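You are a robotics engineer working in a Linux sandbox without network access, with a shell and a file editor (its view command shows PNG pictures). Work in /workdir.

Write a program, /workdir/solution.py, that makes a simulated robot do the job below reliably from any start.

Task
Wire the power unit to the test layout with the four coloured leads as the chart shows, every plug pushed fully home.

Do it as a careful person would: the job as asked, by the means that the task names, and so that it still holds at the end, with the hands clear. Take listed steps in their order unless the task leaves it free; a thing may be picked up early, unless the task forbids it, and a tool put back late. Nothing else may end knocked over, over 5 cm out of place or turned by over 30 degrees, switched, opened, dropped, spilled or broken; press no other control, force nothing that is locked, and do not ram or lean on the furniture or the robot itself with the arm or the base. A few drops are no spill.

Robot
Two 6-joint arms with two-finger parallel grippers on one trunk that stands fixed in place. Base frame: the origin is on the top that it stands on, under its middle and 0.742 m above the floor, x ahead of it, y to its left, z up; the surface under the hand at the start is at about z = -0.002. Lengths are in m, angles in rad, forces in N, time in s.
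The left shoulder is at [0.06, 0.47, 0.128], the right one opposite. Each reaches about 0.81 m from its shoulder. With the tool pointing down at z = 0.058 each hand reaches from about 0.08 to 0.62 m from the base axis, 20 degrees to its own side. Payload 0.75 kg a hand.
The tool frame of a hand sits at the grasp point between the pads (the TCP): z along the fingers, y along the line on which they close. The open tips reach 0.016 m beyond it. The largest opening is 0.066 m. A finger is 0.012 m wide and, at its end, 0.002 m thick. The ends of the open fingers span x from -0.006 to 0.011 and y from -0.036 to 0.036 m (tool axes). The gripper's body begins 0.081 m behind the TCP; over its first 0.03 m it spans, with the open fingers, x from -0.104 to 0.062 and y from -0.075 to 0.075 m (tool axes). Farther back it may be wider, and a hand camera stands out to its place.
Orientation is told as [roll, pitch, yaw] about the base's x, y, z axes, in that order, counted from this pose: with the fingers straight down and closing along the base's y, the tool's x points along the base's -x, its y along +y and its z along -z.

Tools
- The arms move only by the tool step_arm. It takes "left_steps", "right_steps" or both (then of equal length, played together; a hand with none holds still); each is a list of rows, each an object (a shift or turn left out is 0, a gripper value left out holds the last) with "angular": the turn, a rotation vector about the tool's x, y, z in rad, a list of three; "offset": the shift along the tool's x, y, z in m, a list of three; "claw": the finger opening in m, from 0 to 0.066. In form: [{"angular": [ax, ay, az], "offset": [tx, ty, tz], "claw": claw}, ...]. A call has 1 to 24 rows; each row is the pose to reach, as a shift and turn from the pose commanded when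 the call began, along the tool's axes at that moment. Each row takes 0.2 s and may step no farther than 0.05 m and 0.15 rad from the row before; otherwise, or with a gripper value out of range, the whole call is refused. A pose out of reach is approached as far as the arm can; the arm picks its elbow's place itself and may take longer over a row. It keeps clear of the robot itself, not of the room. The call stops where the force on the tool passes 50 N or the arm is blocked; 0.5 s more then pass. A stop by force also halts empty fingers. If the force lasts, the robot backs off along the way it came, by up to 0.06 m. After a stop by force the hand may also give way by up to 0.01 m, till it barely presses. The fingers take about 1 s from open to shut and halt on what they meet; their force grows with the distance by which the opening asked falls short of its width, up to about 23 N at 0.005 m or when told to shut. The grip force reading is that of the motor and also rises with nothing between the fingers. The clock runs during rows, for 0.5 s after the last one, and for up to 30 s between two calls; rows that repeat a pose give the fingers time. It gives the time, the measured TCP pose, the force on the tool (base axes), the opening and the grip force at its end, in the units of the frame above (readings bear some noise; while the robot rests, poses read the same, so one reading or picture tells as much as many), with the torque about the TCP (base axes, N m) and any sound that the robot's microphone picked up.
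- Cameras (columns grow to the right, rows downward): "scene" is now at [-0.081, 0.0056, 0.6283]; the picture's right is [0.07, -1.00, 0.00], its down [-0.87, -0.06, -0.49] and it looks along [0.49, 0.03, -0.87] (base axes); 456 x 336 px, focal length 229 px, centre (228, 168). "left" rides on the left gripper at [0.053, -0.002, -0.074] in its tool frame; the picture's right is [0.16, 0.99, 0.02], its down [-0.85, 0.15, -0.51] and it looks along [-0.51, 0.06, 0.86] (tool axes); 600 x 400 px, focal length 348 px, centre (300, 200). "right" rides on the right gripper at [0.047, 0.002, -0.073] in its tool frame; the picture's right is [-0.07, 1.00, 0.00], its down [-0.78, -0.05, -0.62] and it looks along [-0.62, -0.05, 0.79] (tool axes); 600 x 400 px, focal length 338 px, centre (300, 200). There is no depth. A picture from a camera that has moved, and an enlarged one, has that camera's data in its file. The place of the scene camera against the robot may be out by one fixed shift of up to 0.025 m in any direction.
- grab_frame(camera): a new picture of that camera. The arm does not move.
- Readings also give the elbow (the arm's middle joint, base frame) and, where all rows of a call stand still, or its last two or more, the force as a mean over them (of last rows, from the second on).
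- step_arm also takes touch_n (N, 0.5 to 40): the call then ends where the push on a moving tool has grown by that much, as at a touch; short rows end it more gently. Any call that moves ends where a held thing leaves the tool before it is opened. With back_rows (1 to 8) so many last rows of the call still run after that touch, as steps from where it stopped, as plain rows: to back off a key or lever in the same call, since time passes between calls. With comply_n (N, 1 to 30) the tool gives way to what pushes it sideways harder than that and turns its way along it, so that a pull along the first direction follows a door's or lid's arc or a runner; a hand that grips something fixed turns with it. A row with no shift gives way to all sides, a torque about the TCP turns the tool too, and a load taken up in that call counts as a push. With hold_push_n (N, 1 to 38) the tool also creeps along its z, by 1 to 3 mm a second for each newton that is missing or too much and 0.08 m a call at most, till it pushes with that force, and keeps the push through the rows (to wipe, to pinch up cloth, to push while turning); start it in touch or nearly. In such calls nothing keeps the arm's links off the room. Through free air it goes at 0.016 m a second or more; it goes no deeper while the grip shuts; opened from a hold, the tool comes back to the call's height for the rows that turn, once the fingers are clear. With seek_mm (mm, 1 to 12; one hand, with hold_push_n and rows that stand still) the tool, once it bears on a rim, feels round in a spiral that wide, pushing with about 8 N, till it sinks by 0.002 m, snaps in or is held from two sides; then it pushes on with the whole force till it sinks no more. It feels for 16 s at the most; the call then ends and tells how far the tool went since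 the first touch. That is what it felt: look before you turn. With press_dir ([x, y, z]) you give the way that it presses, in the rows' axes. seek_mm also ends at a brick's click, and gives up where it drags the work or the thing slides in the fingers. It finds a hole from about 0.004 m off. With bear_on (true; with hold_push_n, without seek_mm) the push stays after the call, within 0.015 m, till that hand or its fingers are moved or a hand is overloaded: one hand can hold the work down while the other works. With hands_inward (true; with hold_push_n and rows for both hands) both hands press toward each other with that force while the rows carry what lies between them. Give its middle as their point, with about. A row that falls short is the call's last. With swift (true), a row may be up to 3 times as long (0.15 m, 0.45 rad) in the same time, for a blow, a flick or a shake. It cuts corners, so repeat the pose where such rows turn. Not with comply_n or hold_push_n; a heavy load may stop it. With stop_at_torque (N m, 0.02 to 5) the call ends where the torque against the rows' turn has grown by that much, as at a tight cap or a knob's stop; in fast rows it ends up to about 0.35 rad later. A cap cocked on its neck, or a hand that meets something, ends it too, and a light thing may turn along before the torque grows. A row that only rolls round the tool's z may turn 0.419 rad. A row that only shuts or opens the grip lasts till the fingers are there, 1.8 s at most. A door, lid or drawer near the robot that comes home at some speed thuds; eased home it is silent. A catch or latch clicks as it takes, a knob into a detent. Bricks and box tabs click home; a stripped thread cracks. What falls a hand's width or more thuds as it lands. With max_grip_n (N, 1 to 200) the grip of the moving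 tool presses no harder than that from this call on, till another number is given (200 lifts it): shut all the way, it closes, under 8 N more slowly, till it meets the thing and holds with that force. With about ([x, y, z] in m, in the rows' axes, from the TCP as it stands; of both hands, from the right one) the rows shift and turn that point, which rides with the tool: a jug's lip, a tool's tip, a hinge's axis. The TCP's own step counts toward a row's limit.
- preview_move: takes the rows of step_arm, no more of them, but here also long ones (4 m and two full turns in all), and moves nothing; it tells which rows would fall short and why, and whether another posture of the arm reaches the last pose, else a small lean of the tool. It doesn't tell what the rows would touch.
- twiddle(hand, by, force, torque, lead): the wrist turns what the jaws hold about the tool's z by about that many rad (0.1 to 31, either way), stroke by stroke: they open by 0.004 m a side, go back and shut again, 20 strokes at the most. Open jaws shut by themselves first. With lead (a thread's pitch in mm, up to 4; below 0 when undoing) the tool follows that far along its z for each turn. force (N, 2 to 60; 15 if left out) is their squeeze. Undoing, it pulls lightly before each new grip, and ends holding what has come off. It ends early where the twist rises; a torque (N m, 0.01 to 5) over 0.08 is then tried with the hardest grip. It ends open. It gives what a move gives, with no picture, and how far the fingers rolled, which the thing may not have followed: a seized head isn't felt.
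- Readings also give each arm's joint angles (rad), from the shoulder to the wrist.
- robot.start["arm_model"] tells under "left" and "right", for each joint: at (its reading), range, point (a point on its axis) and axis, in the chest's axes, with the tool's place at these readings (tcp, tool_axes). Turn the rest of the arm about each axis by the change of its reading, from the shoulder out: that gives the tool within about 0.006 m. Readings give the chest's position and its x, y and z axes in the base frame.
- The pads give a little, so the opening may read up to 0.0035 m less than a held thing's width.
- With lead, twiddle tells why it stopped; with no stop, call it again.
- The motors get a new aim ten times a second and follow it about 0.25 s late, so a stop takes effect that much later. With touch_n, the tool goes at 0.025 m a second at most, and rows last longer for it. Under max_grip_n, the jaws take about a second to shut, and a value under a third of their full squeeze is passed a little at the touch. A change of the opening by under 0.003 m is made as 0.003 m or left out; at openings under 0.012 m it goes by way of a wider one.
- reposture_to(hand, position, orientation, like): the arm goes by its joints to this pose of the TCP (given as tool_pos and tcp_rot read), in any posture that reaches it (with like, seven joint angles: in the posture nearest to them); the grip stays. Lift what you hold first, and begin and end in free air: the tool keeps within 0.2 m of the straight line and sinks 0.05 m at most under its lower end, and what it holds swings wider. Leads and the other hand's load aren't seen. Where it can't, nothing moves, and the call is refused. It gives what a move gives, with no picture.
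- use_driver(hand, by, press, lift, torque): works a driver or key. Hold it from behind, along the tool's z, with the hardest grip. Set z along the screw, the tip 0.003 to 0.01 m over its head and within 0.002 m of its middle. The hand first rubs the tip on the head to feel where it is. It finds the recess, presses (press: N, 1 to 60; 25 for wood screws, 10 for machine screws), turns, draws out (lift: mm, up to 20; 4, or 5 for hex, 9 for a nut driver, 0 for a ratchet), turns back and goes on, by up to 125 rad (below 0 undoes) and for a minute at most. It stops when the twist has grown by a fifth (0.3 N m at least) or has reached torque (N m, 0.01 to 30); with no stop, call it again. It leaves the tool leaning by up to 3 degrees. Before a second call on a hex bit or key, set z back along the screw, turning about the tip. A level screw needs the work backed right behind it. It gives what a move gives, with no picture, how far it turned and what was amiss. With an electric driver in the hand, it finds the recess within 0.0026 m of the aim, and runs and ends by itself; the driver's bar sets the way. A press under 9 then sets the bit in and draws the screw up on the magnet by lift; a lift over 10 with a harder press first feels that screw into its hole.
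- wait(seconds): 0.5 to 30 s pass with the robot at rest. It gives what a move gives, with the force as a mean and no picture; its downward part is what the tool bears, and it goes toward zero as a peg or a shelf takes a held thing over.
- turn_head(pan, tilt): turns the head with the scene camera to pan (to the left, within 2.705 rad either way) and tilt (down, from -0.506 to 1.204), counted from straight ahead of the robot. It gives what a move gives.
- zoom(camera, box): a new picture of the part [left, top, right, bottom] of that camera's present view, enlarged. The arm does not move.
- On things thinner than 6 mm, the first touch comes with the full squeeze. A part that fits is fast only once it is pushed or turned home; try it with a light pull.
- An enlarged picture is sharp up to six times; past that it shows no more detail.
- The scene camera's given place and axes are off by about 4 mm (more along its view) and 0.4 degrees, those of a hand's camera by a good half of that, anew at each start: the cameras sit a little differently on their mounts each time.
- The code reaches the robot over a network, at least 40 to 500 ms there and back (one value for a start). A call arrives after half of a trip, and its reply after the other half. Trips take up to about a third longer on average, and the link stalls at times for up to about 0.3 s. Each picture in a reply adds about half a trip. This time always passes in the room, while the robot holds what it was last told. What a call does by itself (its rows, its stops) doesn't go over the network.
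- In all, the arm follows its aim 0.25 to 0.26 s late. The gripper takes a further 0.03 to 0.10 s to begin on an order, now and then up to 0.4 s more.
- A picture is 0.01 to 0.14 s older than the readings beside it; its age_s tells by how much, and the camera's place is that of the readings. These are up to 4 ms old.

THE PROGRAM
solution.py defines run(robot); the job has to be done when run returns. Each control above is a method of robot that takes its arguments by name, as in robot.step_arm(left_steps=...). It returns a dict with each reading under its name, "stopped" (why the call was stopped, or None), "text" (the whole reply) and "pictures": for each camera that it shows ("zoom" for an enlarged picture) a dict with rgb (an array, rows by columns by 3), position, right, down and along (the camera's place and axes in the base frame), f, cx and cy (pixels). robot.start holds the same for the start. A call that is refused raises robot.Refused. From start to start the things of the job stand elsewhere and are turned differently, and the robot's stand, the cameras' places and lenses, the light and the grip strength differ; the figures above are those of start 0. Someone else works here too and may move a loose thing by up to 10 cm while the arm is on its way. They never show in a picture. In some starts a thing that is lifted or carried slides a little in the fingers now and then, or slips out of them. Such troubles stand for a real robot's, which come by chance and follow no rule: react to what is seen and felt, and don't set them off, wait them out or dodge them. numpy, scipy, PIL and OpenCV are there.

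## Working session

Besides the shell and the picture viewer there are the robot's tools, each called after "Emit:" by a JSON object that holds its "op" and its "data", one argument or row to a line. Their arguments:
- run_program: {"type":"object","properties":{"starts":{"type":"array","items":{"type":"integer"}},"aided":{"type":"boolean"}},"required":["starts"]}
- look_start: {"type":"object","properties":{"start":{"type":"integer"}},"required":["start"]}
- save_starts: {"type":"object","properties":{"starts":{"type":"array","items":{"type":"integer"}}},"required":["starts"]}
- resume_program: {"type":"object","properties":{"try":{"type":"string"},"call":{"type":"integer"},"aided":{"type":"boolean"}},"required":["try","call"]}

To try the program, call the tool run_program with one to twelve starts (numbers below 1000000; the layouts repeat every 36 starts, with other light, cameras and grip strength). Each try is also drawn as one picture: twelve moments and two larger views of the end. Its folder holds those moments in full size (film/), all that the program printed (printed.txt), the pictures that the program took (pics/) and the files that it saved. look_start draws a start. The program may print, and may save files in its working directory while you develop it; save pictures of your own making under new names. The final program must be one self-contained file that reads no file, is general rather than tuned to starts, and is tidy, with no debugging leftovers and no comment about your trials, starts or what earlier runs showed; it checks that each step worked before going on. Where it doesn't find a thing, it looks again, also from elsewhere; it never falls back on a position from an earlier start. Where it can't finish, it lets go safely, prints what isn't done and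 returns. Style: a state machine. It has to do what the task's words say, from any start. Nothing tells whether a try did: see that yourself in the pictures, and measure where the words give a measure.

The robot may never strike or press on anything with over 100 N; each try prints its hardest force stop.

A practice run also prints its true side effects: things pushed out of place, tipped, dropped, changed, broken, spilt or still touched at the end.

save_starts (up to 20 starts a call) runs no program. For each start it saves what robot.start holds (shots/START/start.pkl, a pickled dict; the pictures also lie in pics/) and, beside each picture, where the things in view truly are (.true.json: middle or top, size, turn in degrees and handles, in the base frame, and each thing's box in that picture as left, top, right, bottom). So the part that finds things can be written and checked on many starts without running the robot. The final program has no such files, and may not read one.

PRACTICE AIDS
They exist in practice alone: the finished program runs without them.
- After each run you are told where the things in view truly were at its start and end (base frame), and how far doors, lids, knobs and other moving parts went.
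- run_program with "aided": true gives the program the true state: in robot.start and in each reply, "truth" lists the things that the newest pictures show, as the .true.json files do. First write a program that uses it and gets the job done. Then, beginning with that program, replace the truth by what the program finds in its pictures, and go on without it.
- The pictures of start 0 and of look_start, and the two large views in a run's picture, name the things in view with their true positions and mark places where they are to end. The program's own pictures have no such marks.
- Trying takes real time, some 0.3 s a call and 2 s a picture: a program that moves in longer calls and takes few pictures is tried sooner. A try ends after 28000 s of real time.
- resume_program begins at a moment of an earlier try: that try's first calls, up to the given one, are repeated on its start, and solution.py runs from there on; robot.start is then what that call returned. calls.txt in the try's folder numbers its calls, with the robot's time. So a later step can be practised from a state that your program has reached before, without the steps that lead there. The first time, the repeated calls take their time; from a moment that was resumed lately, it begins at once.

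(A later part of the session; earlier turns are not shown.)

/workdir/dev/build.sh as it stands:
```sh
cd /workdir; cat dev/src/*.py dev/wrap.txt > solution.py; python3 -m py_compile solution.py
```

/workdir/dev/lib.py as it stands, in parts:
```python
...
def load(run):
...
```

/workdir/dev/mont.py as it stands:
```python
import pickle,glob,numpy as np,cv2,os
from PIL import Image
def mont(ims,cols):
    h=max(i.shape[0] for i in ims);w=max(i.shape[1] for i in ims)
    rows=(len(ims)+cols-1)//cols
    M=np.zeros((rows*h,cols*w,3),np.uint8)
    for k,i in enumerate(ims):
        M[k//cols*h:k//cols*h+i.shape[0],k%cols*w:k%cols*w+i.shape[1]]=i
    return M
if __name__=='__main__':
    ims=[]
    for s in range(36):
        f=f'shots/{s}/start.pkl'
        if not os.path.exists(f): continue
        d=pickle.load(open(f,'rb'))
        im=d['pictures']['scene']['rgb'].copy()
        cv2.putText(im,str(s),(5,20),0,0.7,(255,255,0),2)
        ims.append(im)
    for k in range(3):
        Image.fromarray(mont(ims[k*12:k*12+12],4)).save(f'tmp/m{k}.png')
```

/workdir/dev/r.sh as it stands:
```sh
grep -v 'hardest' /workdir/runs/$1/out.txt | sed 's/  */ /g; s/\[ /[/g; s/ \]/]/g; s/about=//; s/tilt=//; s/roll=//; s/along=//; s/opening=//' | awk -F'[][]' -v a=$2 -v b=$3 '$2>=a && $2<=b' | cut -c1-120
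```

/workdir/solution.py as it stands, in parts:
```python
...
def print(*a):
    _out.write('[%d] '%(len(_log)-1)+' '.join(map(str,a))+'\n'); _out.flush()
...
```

```bash
cd /workdir/dev; python3 - <<'E'
from lib import *
L=load('032_start159')
for i in(33,34,35): print(L[i][2]['text'].replace('\n',' | ')[:100],[np.round(r['offset'],4).tolist() for r in L[i][1]['right_steps']],L[i][2].get('heard'),L[i][2]['right_force'])
E
python3 resume.py 031_start159 251 begin_round blue right "
    j.stop=j.begin_round;a=j.arm;hole=j.task.socket
    for steps in([(f,0.001) for f in range(4,31,1)],[(f,0.007) for f in range(2,31,2)],[(f,0.007) for f in range(3,31,3)],[(f,0.007) for f in range(10,31,10)]):
        push=a.pusher(j.tip,hole.R[:,0])
        try:
            for f,l in steps:
                push(f,l);note(f,l,(hole.inner(a.pose.outer(j.tip))*1000).round(1),(a.force@hole.R).round(0),round(np.linalg.norm(a.aim.p-a.chain.pose(a.q).p),3),(a.chain.joints(a.aim)-a.q).round(3),a.heard)
        except Setback as e: note(f,l,e,a.force);a.anchor()"
```

```text
t: 491.1 | left_tool_pos: [0.3759, 0.3353, 0.26] | left_tcp_rot: [0.012, -0.101, -0.028] | left_forc [[-0.0032, -0.0002, 0.0009], [-0.0032, -0.0002, 0.0009], [-0.0032, -0.0002, 0.0009]] None [-16.9, -3.5, 2.5]
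t: 492.8 | left_tool_pos: [0.3759, 0.3353, 0.26] | left_tcp_rot: [0.012, -0.101, -0.028] | left_forc [[-0.0063, -0.0028, 0.0012], [-0.0127, -0.0057, 0.0024], [-0.0127, -0.0057, 0.0024], [-0.0127, -0.0057, 0.0024]] None [-17.2, -1.3, 0.1]
t: 494.3 | left_tool_pos: [0.376, 0.3353, 0.26] | left_tcp_rot: [0.012, -0.101, -0.028] | left_force [[-0.0071, -0.0029, 0.0014], [-0.0142, -0.0059, 0.0029], [-0.0142, -0.0059, 0.0029], [-0.0142, -0.0059, 0.0029]] snap [1.0, -1.0, -1.2]
```

Emit:
{"op": "resume_program", "data": {
  "try": "031_start159",
  "call": 251
}}

```text
start 159: the program ran to its end; ended at 498 s after 39 calls; force stops 0; side effects: wr blue lead b is still touched; picture: runs/033_start159/film.png
truly, at the start (base frame, m): red lead middle [0.258, 0.015, 0.002]; red plug middle [0.259, 0.314, 0.006], turned -36.0 degrees; red plug middle [0.258, -0.285, 0.006], turned -171.0 degrees; blue lead middle [0.21, 0.073, 0.002]; blue plug middle [0.234, 0.326, 0.006], turned 19.0 degrees; blue plug middle [0.211, -0.187, 0.006], turned 113.0 degrees; green lead middle [0.296, 0.094, 0.003]; green plug middle [0.37, 0.345, 0.006], turned 82.0 degrees; green plug middle [0.282, -0.18, 0.006], turned 117.0 degrees; yellow lead middle [0.086, 0.062, 0.002]; yellow plug middle [0.09, 0.325, 0.006], turned 114.0 degrees; yellow plug middle [0.123, -0.215, 0.006], turned 40.0 degrees; test layout chart middle [0.596, 0.045, 0.139], turned -97.0 degrees; grey model paint pot middle [0.602, -0.254, 0.023], turned 82.0 degrees; blue model paint pot middle [0.619, -0.318, 0.023], turned 19.0 degrees; yellow model paint pot middle [0.587, -0.369, 0.023], turned -51.0 degrees
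truly, at the end (base frame, m): red lead middle [0.256, 0.024, 0.008]; red plug middle [0.259, 0.305, 0.006], turned 69.0 degrees; red plug middle [0.337, -0.108, 0.032], turned -179.0 degrees; blue lead middle [0.16, 0.148, 0.008]; blue plug middle [0.234, 0.337, 0.006], turned 91.0 degrees; blue plug middle [0.347, 0.018, 0.034], turned -164.0 degrees; green lead middle [0.28, 0.071, 0.007]; green plug middle [0.371, 0.345, 0.006], turned 121.0 degrees; yellow lead middle [0.086, 0.062, 0.002]; yellow plug middle [0.09, 0.325, 0.006], turned 114.0 degrees; yellow plug middle [0.123, -0.215, 0.006], turned 40.0 degrees; test layout chart middle [0.596, 0.045, 0.139], turned -97.0 degrees; grey model paint pot middle [0.602, -0.254, 0.023], turned 82.0 degrees; blue model paint pot middle [0.619, -0.318, 0.023], turned 19.0 degrees
```

```bash
cd /workdir/dev; sh r.sh 033_start159 0 100
```

```text
[4] 4 0.001 [6. 0.1 -0.3] [-5. 0. -1.] 0.028 [-0.034 -0.02 -0.014 -0.017 0. -0.] 
[5] 5 0.001 [6. 0.1 -0.3] [-6. -0. -1.] 0.032 [-0.041 -0.02 -0.015 -0.02 -0. -0.] 
[6] 6 0.001 [6. 0.1 -0.3] [-7. -2. -4.] 0.036 [-0.049 -0.02 -0.015 -0.022 -0.001 -0.] 
[7] 7 0.001 [6.1 -0. -0.3] [-8. 0. -2.] 0.039 [-0.056 -0.017 -0.014 -0.024 -0.001 -0.] 
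[8] 8 0.001 [6.1 -0. -0.2] [-9. -0. -2.] 0.043 [-0.063 -0.017 -0.014 -0.026 -0.001 -0.] 
[9] 9 0.001 [6. -0. -0.2] [-9. -1. -3.] 0.048 [-0.069 -0.017 -0.012 -0.032 -0.004 0.004] 
[10] 10 0.001 [6.1 -0. -0.2] [-10. 2. -0.] 0.052 [-0.076 -0.016 -0.011 -0.034 -0.005 0.002] 
[11] 11 0.001 [6.1 -0. -0.2] [-11. -0. 0.] 0.056 [-0.083 -0.016 -0.012 -0.037 -0.005 0.002] 
[12] 12 0.001 [6.1 -0. -0.3] [-14. 2. 4.] 0.061 [-0.09 -0.015 -0.014 -0.041 -0.004 0.002] 
[13] 13 0.001 [6.1 -0. -0.3] [-14. 0. 2.] 0.066 [-0.097 -0.019 -0.017 -0.045 -0.004 0.002] 
[14] 14 0.001 [6.1 -0. -0.3] [-16. 1. 1.] 0.071 [-0.104 -0.019 -0.018 -0.048 -0.005 0.002] 
[15] 15 0.001 [6.2 -0. -0.3] [-16. 1. 0.] 0.075 [-0.111 -0.019 -0.018 -0.051 -0.006 0.002] 
[16] 16 0.001 [6.2 -0.2 -0.2] [-17. 2. 0.] 0.08 [-0.119 -0.019 -0.018 -0.054 -0.007 -0.] 
[17] 17 0.001 [6.2 -0.2 -0.2] [-18. 1. -1.] 0.084 [-0.126 -0.019 -0.019 -0.056 -0.007 -0.] 
[18] !! stopped in row 3 (right hand): the arm was blocked; the commanded pose is now the measured one
[18] 18 0.001 the right arm stopped in row 3 (right hand): the arm was blocked; the commanded pose is now the measured o
[20] 2 0.007 [6. -0. -0.5] [-4. -3. 2.] 0.02 [-0.026 -0.008 -0.019 -0.007 0.002 -0.005] 
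[21] 4 0.007 [6.1 -0.2 -0.5] [-7. -3. 0.] 0.028 [-0.039 -0.012 -0.013 -0.017 -0.007 -0.] 
[22] 6 0.007 [6.1 -0.1 -0.5] [-9. -2. 0.] 0.037 [-0.054 -0.012 -0.014 -0.022 -0.008 -0.001] 
[23] 8 0.007 [6.1 -0.1 -0.5] [-11. -4. 1.] 0.046 [-0.068 -0.015 -0.009 -0.029 -0.014 0.001] 
[24] 10 0.007 [6.1 -0.3 -0.5] [-13. -3. 3.] 0.055 [-0.083 -0.013 -0.014 -0.033 -0.013 -0.001] 
[25] 12 0.007 [6.2 -0.2 -0.5] [-14. -2. 3.] 0.064 [-0.097 -0.016 -0.015 -0.039 -0.015 -0.001] 
[26] 14 0.007 [6.1 -0.2 -0.5] [-17. -1. 6.] 0.074 [-0.111 -0.017 -0.019 -0.048 -0.014 0.001] 
[27] 16 0.007 [6.2 -0.3 -0.4] [-19. -4. -3.] 0.085 [-0.125 -0.023 -0.021 -0.055 -0.019 0.001] 
[28] !! stopped in row 4 (right hand): the arm was blocked; the commanded pose is now the measured one
[28] 18 0.007 the right arm stopped in row 4 (right hand): the arm was blocked; the commanded pose is now the measured o
[30] 3 0.007 [6. -0.3 -0.7] [-7. -6. 1.] 0.027 [-0.038 -0.015 -0.008 -0.012 -0.012 -0.004] 
[31] 6 0.007 [6.1 -0.3 -0.7] [-10. -4. 3.] 0.04 [-0.06 -0.015 -0.01 -0.02 -0.014 -0.004] 
[32] 9 0.007 [6.1 -0.3 -0.6] [-13. -4. 4.] 0.054 [-0.082 -0.017 -0.012 -0.029 -0.016 -0.004] 
[33] 12 0.007 [6.1 -0.3 -0.6] [-17. -2. 3.] 0.068 [-0.102 -0.021 -0.013 -0.04 -0.019 -0.002] 
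[34] 15 0.007 [6.2 -0.3 -0.6] [-19. -2. 2.] 0.082 [-0.124 -0.023 -0.017 -0.049 -0.021 -0.002] 
[35] !! stopped in row 3 (right hand): the arm was blocked; the commanded pose is now the measured one
[35] 18 0.007 the right arm stopped in row 3 (right hand): the arm was blocked; the commanded pose is now the measured o
[37] 10 0.007 [6.1 -0.2 -0.7] [-14. -6. -1.] 0.055 [-0.08 -0.013 -0.027 -0.034 -0.007 -0.004] 
[38] !! stopped in row 7 (right hand): the arm was blocked; the commanded pose is now the measured one
[38] 20 0.007 the right arm stopped in row 7 (right hand): the arm was blocked; the commanded pose is now the measured o
[39] cpu 0.668080677
```

```bash
cd /workdir/dev; cat build.sh; wc -l src/*; cat src/10_head.py src/20_arm.py
```

```text
cd /workdir; cat dev/src/*.py dev/wrap.txt > solution.py; python3 -m py_compile solution.py
  100 src/10_head.py
  305 src/20_arm.py
   45 src/30_rings.py
   98 src/32_panels.py
  151 src/40_room.py
  132 src/50_plugs.py
   59 src/52_leads.py
   66 src/60_chart.py
   85 src/65_grasps.py
  575 src/70_job.py
 1616 total
"""Wires the power unit to the test layout as the chart shows."""
from contextlib import suppress
from dataclasses import dataclass, replace
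from functools import cached_property
from itertools import product

import cv2
import numpy as np
from scipy import ndimage
from scipy.optimize import least_squares, linear_sum_assignment
from scipy.spatial.distance import cdist
from scipy.spatial.transform import Rotation

UP = np.array([0.0, 0.0, 1.0])
FINGERS_DOWN = np.diag([-1.0, 1.0, -1.0])
WIDE_OPEN = 0.066
PAD_GIVE = 0.0011                           # by so much the opening reads less than a held plug's width
GRIP = np.array([0.002, 0.0, 0.013])        # where a plug's middle belongs between the fingertips (tool axes)
BETWEEN = np.array([-0.6, 0.0, 0.8])        # a line of sight between the fingers (tool axes)
BEYOND = np.array([-0.28, 0.0, 0.96])       # one beyond their tips, where the whole width is in view
LEADS = {"red": (3, 0.68), "blue": (223, 0.72), "green": (141, 0.54), "yellow": (50, 0.68)}  # hue, saturation
LIFT = 0.065                                # how high plugs are carried
CORD_REACH = 0.49                           # how far from its other end a plug is laid at most
RING_RADIUS = 0.008
SOCKET_HEIGHT = 0.034                       # of the sockets over the bench that their units stand on


# ---------------------------------------------------------------- geometry

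def turn(vector):
    return cv2.Rodrigues(np.asarray(vector, float))[0]


def turn_vector(matrix):
    return Rotation.from_matrix(matrix).as_rotvec()


def unit(vector):
    return vector / np.linalg.norm(vector, axis=-1, keepdims=True)


def wrap(angle):
    return (angle + np.pi) % (2 * np.pi) - np.pi


def heading(yaw):
    return np.array([np.cos(yaw), np.sin(yaw), 0.0])


def hand_axes(yaw, tilt, roll=0.0):
    """Tool axes facing `yaw`, the fingers swung forward from straight down by `tilt`."""
    return turn([0, 0, yaw]) @ turn([roll, 0, 0]) @ turn([0, -tilt, 0]) @ FINGERS_DOWN


@dataclass
class Pose:
    p: np.ndarray
    R: np.ndarray

    @staticmethod
    def level(position, yaw=0.0):
        return Pose(np.array(position, float), turn([0, 0, yaw]))

    @staticmethod
    def putting(point, target, axes):
        """The pose with these axes that has its own point at the target."""
        return Pose(target - axes @ point, axes)

    @property
    def yaw(self):
        return np.arctan2(self.R[1, 0], self.R[0, 0])

    def __matmul__(self, other):
        return Pose(self.p + self.R @ other.p, self.R @ other.R)

    def inverse(self):
        return Pose(-self.R.T @ self.p, self.R.T)

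    def outer(self, points):
        return np.asarray(points) @ self.R.T + self.p

    def inner(self, points):
        return (np.asarray(points) - self.p) @ self.R

    def shifted(self, shift):
        return Pose(self.p + shift, self.R)

    def toward(self, other, part):
        return Pose(self.p + part * (other.p - self.p),
                    self.R @ turn(part * turn_vector(self.R.T @ other.R)))

    def steps_to(self, other, length, angle):
        return max(1, int(np.ceil(max(np.linalg.norm(other.p - self.p) / length,
                                      np.linalg.norm(turn_vector(self.R.T @ other.R)) / angle))))


class Setback(Exception):
    """A step did not work out; the state machine decides how to go on."""


# ---------------------------------------------------------------- arms

class Chain:
    """Kinematics of one arm: waist, shoulder, elbow and a spherical wrist."""

    JOINTS = [0, 1, 3, 4, 5, 6]

    def __init__(self, model, chest):
        self.limits = np.array(model["range"])[self.JOINTS]
        self.points = np.array(model["point"])[self.JOINTS] + chest
        self.axes = unit(np.array(model["axis"])[self.JOINTS])
        self.tool = Pose(np.array(model["tcp"]) + chest, turn(turn_vector(np.array(model["tool_axes"]).T)))
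        self.tool, self.points, self.axes = self.links(-np.array(model["at"])[self.JOINTS])
        self.wrist_in_tool = self.tool.inner(self.points[4])

    def links(self, q):
        """The tool's pose, and a point on each joint's axis with that axis."""
        R, shift, points, axes = np.eye(3), np.zeros(3), [], []
        for point, axis, angle in zip(self.points, self.axes, q):
            points.append(R @ point + shift)
            axes.append(R @ axis)
            R = R @ turn(axis * angle)
            shift = points[-1] - R @ point
        return Pose(shift, R) @ self.tool, np.array(points), np.array(axes)

    def pose(self, q):
        return self.links(q)[0]

    def jacobian(self, q, point):
        """How a point given in tool axes moves with each joint."""
        tool, points, axes = self.links(q)
        return np.cross(axes, tool.outer(point) - points).T

    def joints(self, pose):
        """Joint angles for a pose, elbow up; they may lie outside the limits."""
        upper, fore = self.points[2] - self.points[1], self.points[4] - self.points[2]
        reach = pose.outer(self.wrist_in_tool) - self.points[1]
        a, b, c = (np.linalg.norm(v) for v in (upper, fore, reach))
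        rise = [np.arcsin(v[2] / n) for v, n in ((upper, a), (fore, b), (reach, c))]
        at_shoulder = np.arccos(np.clip((a * a + c * c - b * b) / (2 * a * c), -1, 1))
        bend = np.arccos(np.clip((c * c - a * a - b * b) / (2 * a * b), -1, 1))
        q = np.zeros(6)
        q[0] = self.axes[0, 2] * wrap(np.arctan2(reach[1], reach[0]) - np.arctan2(upper[1], upper[0]))
        q[1] = rise[0] - rise[2] - at_shoulder
        q[2] = bend - rise[0] + rise[1]
        arm = turn(self.axes[0] * q[0]) @ turn(self.axes[1] * q[1]) @ turn(self.axes[2] * q[2])
        basis = np.column_stack([self.axes[3], self.axes[4], np.cross(self.axes[3], self.axes[4])])
        M = basis.T @ arm.T @ pose.R @ self.tool.R.T @ basis
        q[3] = np.arctan2(M[1, 0], -M[2, 0])
        q[4] = np.arccos(np.clip(M[0, 0], -1, 1))
        q[5] = np.arctan2(M[0, 1], M[0, 2]) * np.sign(self.axes[3] @ self.axes[5])
        return q

    def weight_torque(self, q):
        tool, points, axes = self.links(q)
        masses = ((0.8, (points[1] + points[2]) / 2, 2), (0.7, (points[2] + points[4]) / 2, 3),
                  (0.9, 0.45 * points[4] + 0.55 * tool.p, 5))
        torque = np.zeros(6)
        for mass, centre, n in masses:
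            torque[:n] += (np.cross(centre - points[:n], -9.8 * mass * UP) * axes[:n]).sum(1)
        return torque


class Arm:
    """One arm with its camera. Poses are true ones: the joints' zero errors are allowed for."""

    SAG = np.array([0, 2.8, 2.9, 8.0, 4.0, 0]) * 1e-3
    GIVE = np.array([14, 3.5, 4.6, 14, 8, 27]) * 1e-3
    PLAY = np.array([4.0, 1.0, 2.0, 2.5, 1.5, 4.0]) * 1e-3
    PLAY_PER_TORQUE = np.array([0, 1.5, 1.3, 0, 2.0, 0]) * 1e-3

    def __init__(self, robot, name):
        start, model = robot.start, robot.start["arm_model"][name]
        self.robot, self.name = robot, name
        self.side = 1 if name == "left" else -1
        self.chain = Chain(model, np.round(start["chest position"], 3))
        self.parked = Pose(np.array([0.37, 0.34 * self.side, 0.26]), hand_axes(0, 0.05))
        self.errors = np.zeros(12)
        self.read(start)
        self.mount = self.chain.pose(self.q).inverse() @ reported_pose(start["pictures"][name])
        self.lens = Picture(self, start, name)
        self.aim = self.chain.pose(self.q - self.sag(self.q))
        self.bias, self.slid = np.zeros(6), np.zeros(6)
        self.adrift, self.opening = True, WIDE_OPEN
        self.whites, self.heard = {}, ""

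    def read(self, reply):
        rotation = Rotation.from_euler("xyz", reply[self.name + "_tcp_rot"]).as_matrix()
        self.q = self.chain.joints(Pose(np.array(reply[self.name + "_tool_pos"]), rotation @ FINGERS_DOWN))
        self.width = reply[self.name + "_grip_width"]
        self.force = np.array(reply.get(self.name + "_mean force", reply[self.name + "_force"]))

    def pose_at(self, q):
        return self.chain.pose(q + self.errors[:6])

    def joints_for(self, pose):
        q = self.chain.joints(pose) - self.errors[:6]
        q[5] = wrap(q[5])
        return q

    def spins(self, start, end):
        """Whether the wrist has to go the long way round between two poses."""
        return abs(self.joints_for(end)[5] - self.joints_for(start)[5]) > np.pi

    @property
    def pose(self):
        return self.pose_at(self.q)

    @property
    def eye(self):
        """The camera's pose in tool axes."""
        return Pose(self.mount.p + self.errors[6:9], turn(self.errors[9:]) @ self.mount.R)

    @property
    def past_tips(self):
        """The line of sight through the middle between the fingertips (tool axes)."""
        return unit(np.array([-0.044, -self.eye.p[1], 0.09]))

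    def sag(self, q):
        return self.SAG * self.chain.weight_torque(q)

    def play(self, q):
        """Half the width of the band in which friction holds each joint."""
        return self.PLAY + self.PLAY_PER_TORQUE * abs(self.chain.weight_torque(q))

    def send(self, aims, claw=None, **options):
        """Plays up to 24 commanded poses and learns from where the joints come to rest."""
        rows = [{"offset": self.aim.inner(aim.p).tolist(), "angular": turn_vector(self.aim.R.T @ aim.R).tolist()}
                for aim in aims]
        if claw is not None:
            rows[0]["claw"] = float(claw)
        before, wanted = self.q, self.chain.joints(aims[-1]) - self.chain.joints(self.aim)
        reply = self.robot.step_arm(**{self.name + "_steps": rows}, **options)
        self.read(reply)
        self.heard += str(reply.get("heard", ""))
        self.aim = aims[-1]
        if reply["stopped"] or "out of reach" in reply["text"]:
            self.give_up(reply["stopped"] or "could not reach a pose")
        self.slid = np.sign(wanted) * (np.sign(wanted) * (self.q - before) > 0.002)

    def give_up(self, reason):
        self.aim, self.bias, self.adrift = self.chain.pose(self.q), np.zeros(6), True
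        raise Setback(f"the {self.name} arm {reason}")

    def learn_friction(self):
        off = self.q - self.chain.joints(self.aim) - self.sag(self.q)
        play = self.play(self.q)
        if np.linalg.norm(self.force) < 4:
            self.bias = np.where(self.slid != 0, off + self.slid * play, np.clip(self.bias, off - play, off + play))

    def follow(self, path):
        """Moves through a list of joint angles; with a lead in the fingers it stops where the cord comes taut."""
        aims, last = [], self.aim
        for q in path:
            aim = self.chain.pose(q - self.sag(q) - self.bias)
            n = last.steps_to(aim, 0.048, 0.14)
            aims += [last.toward(aim, (k + 1) / n) for k in range(n)]
            last = aim
        aims += [last] * 2
        while aims:
            n = len(aims) if len(aims) <= 20 else min(20, len(aims) - 4)
            self.send(aims[:n], **({"touch_n": 10} if self.opening == 0 else {}))
            aims = aims[n:]

    def glide(self, aim):
        n = min(self.aim.steps_to(aim, 0.008, 0.05), 20)
        self.send([self.aim.toward(aim, (k + 1) / n) for k in range(n)] + [aim] * 2)

    def aim_for(self, point, goal):
        """The command that brings the tool, and above all a point of it, to a pose in spite of friction.

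        A joint that has to cross its friction band first is the least exact, so it rests where the others can do it.
        """
        shifts, turns = self.chain.jacobian(self.q, point), self.chain.links(self.q)[2].T
        effect = np.vstack([shifts, 0.04 * turns])
        wish = np.r_[goal.outer(point) - self.pose.outer(point), 0.04 * turn_vector(goal.R @ self.pose.R.T)]
        aimed, play = self.chain.joints(self.aim), self.play(self.q)
        slack = self.q - aimed - self.sag(self.q) - self.bias
        options = []
        for moving in product((0, 1), repeat=6):
            step = np.linalg.lstsq(effect * moving, wish, rcond=None)[0]
            take_up = (np.sign(step) * play + slack) * moving
            options.append((np.sum((effect @ step - wish) ** 2) + np.sum((0.12 * shifts * take_up) ** 2),
                            step + take_up))
        return self.chain.pose(aimed + min(options, key=lambda option: option[0])[1])

    def settle(self, point, goal, tries=1):
        """Small moves toward a pose, till a point of the tool is read within a millimetre of its place."""
        for _ in range(tries):
            if np.linalg.norm(goal.outer(point) - self.pose.outer(point)) < 0.001:
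                break
            self.glide(self.aim_for(point, goal))
            self.learn_friction()
            note("     settle", ((goal.outer(point) - self.pose.outer(point)) * 1000).round(1), self.force.round(0), np.degrees(np.linalg.norm(turn_vector(goal.R @ self.pose.R.T))).round(1))

    def grip(self, opening):
        if opening != self.opening:
            self.opening = opening
            self.send([self.aim] * 2, claw=opening)

    def pusher(self, point, direction):
        """Gives a function that pushes a point of the tool on along a level line, giving way up and down.

        It takes a force, for which each joint is led by as much as it will give, and a further lead along the line.
        """
        def push(force, lead):
            ahead = start.shifted(((self.pose.p - start.p) @ direction + lead) * direction)
            self.glide(self.chain.pose(aimed + self.joints_for(ahead) - q + give @ (force * direction + relief)))
            relief[2] += 0.6 * (self.force[2] - np.clip(self.force[2], -1.5, 1.5))

        aimed, start, q, relief = self.chain.joints(self.aim), self.pose, self.q, 0.8 * self.force
        give = self.GIVE[:, None] * self.chain.jacobian(q, point).T
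        return push

    def relax(self):
        self.glide(self.chain.pose(self.q - self.sag(self.q) - self.bias))

    def anchor(self):
        """Commands the present pose outright, since after a stop the robot's aim is known only roughly."""
        q = self.q - self.sag(self.q)
        aim = self.chain.pose(q)
        angles = Rotation.from_matrix(aim.R @ FINGERS_DOWN).as_euler("xyz")
        try:
            self.read(self.robot.reposture_to(hand=self.name, position=aim.p.tolist(), orientation=angles.tolist(),
                                              like=np.insert(q, 2, 0).tolist()))
        except self.robot.Refused as e:
            note("   !! anchor refused", e)
            return
        self.aim, self.bias, self.adrift = aim, np.zeros(6), False

    def viewpoint(self, target, sight, yaw, tilt, roll, distance):
        return Pose.putting(self.eye.p + distance * sight, target, hand_axes(yaw, tilt, roll))

    def look(self):
        return Picture(self, self.robot.grab_frame(camera=self.name), self.name)

    def zoom(self, points, span):
        """An enlarged picture that shows about `span` metres round one or more points."""
        seen = (self.pose @ self.eye).inner(np.atleast_2d(points))
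        pixels, size = self.lens.pixels(seen), np.array(self.lens.rgb.shape[1::-1])
        needed = np.ptp(pixels, axis=0) + span / max(seen[:, 2].min(), 0.01) * self.lens.f
        half = size / 2 * np.clip(max(needed / size), 1 / 6, 1)
        middle = np.clip((pixels.min(0) + pixels.max(0)) / 2, half, size - half)
        box = np.r_[middle - half, middle + half].round().astype(int).tolist()
        return Picture(self, self.robot.zoom(camera=self.name, box=box), "zoom")

    def balance(self):
        """Takes the bare bench in view as white; plain and enlarged pictures each have a colour cast of their own."""
        for picture in (self.look(), self.zoom(self.pose.p, 1.0)):
            self.whites[picture.kind] = np.median(picture.rgb[:100], axis=(0, 1))


def reported_pose(data):
    axes = np.column_stack([data["right"], data["down"], data["along"]])
    return Pose(np.array(data["position"], float), turn(turn_vector(axes)))


class Picture:
    """A hand camera's picture; its pose follows the arm's calibration as that improves."""

    def __init__(self, arm, reply, kind):
        data = reply["pictures"][kind]
        self.arm, self.kind, self.rgb, self.f = arm, kind, np.ascontiguousarray(data["rgb"]), float(data["f"])
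        self.centre = np.array([data["cx"], data["cy"]]) - 0.5
        self.q = arm.chain.joints(reported_pose(data) @ arm.mount.inverse())
        self.tints, self.place, self.placed_with = {}, None, None

    @property
    def white(self):
        return self.arm.whites[self.kind]

    @property
    def tool(self):
        return self.arm.pose_at(self.q)

    @property
    def camera(self):
        if self.placed_with is not self.arm.errors:
            self.placed_with, self.place = self.arm.errors, self.tool @ self.arm.eye
        return self.place

    @cached_property
    def rings(self):
        return find_rings(self)

    def pixels(self, seen):
        """Pixels of points given in camera axes."""
        return seen[..., :2] / np.maximum(seen[..., 2:], 1e-3) * self.f + self.centre

    def project(self, points):
        return self.pixels(self.camera.inner(points))

    def rays(self, pixels):
        flat = (np.asarray(pixels, float) - self.centre) / self.f
        return unit(np.concatenate([flat, np.ones_like(flat[..., :1])], -1)) @ self.camera.R.T

    def colours_at(self, points):
        """A picture of a grid of points; black where they are out of view."""
        return cv2.remap(self.rgb, self.project(points).astype(np.float32), None, cv2.INTER_LINEAR)

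    def on_plane(self, pixels, point, normal):
        rays, eye = self.rays(pixels), self.camera.p
        return eye + rays * ((point - eye) @ normal / (rays @ normal))[..., None]
```

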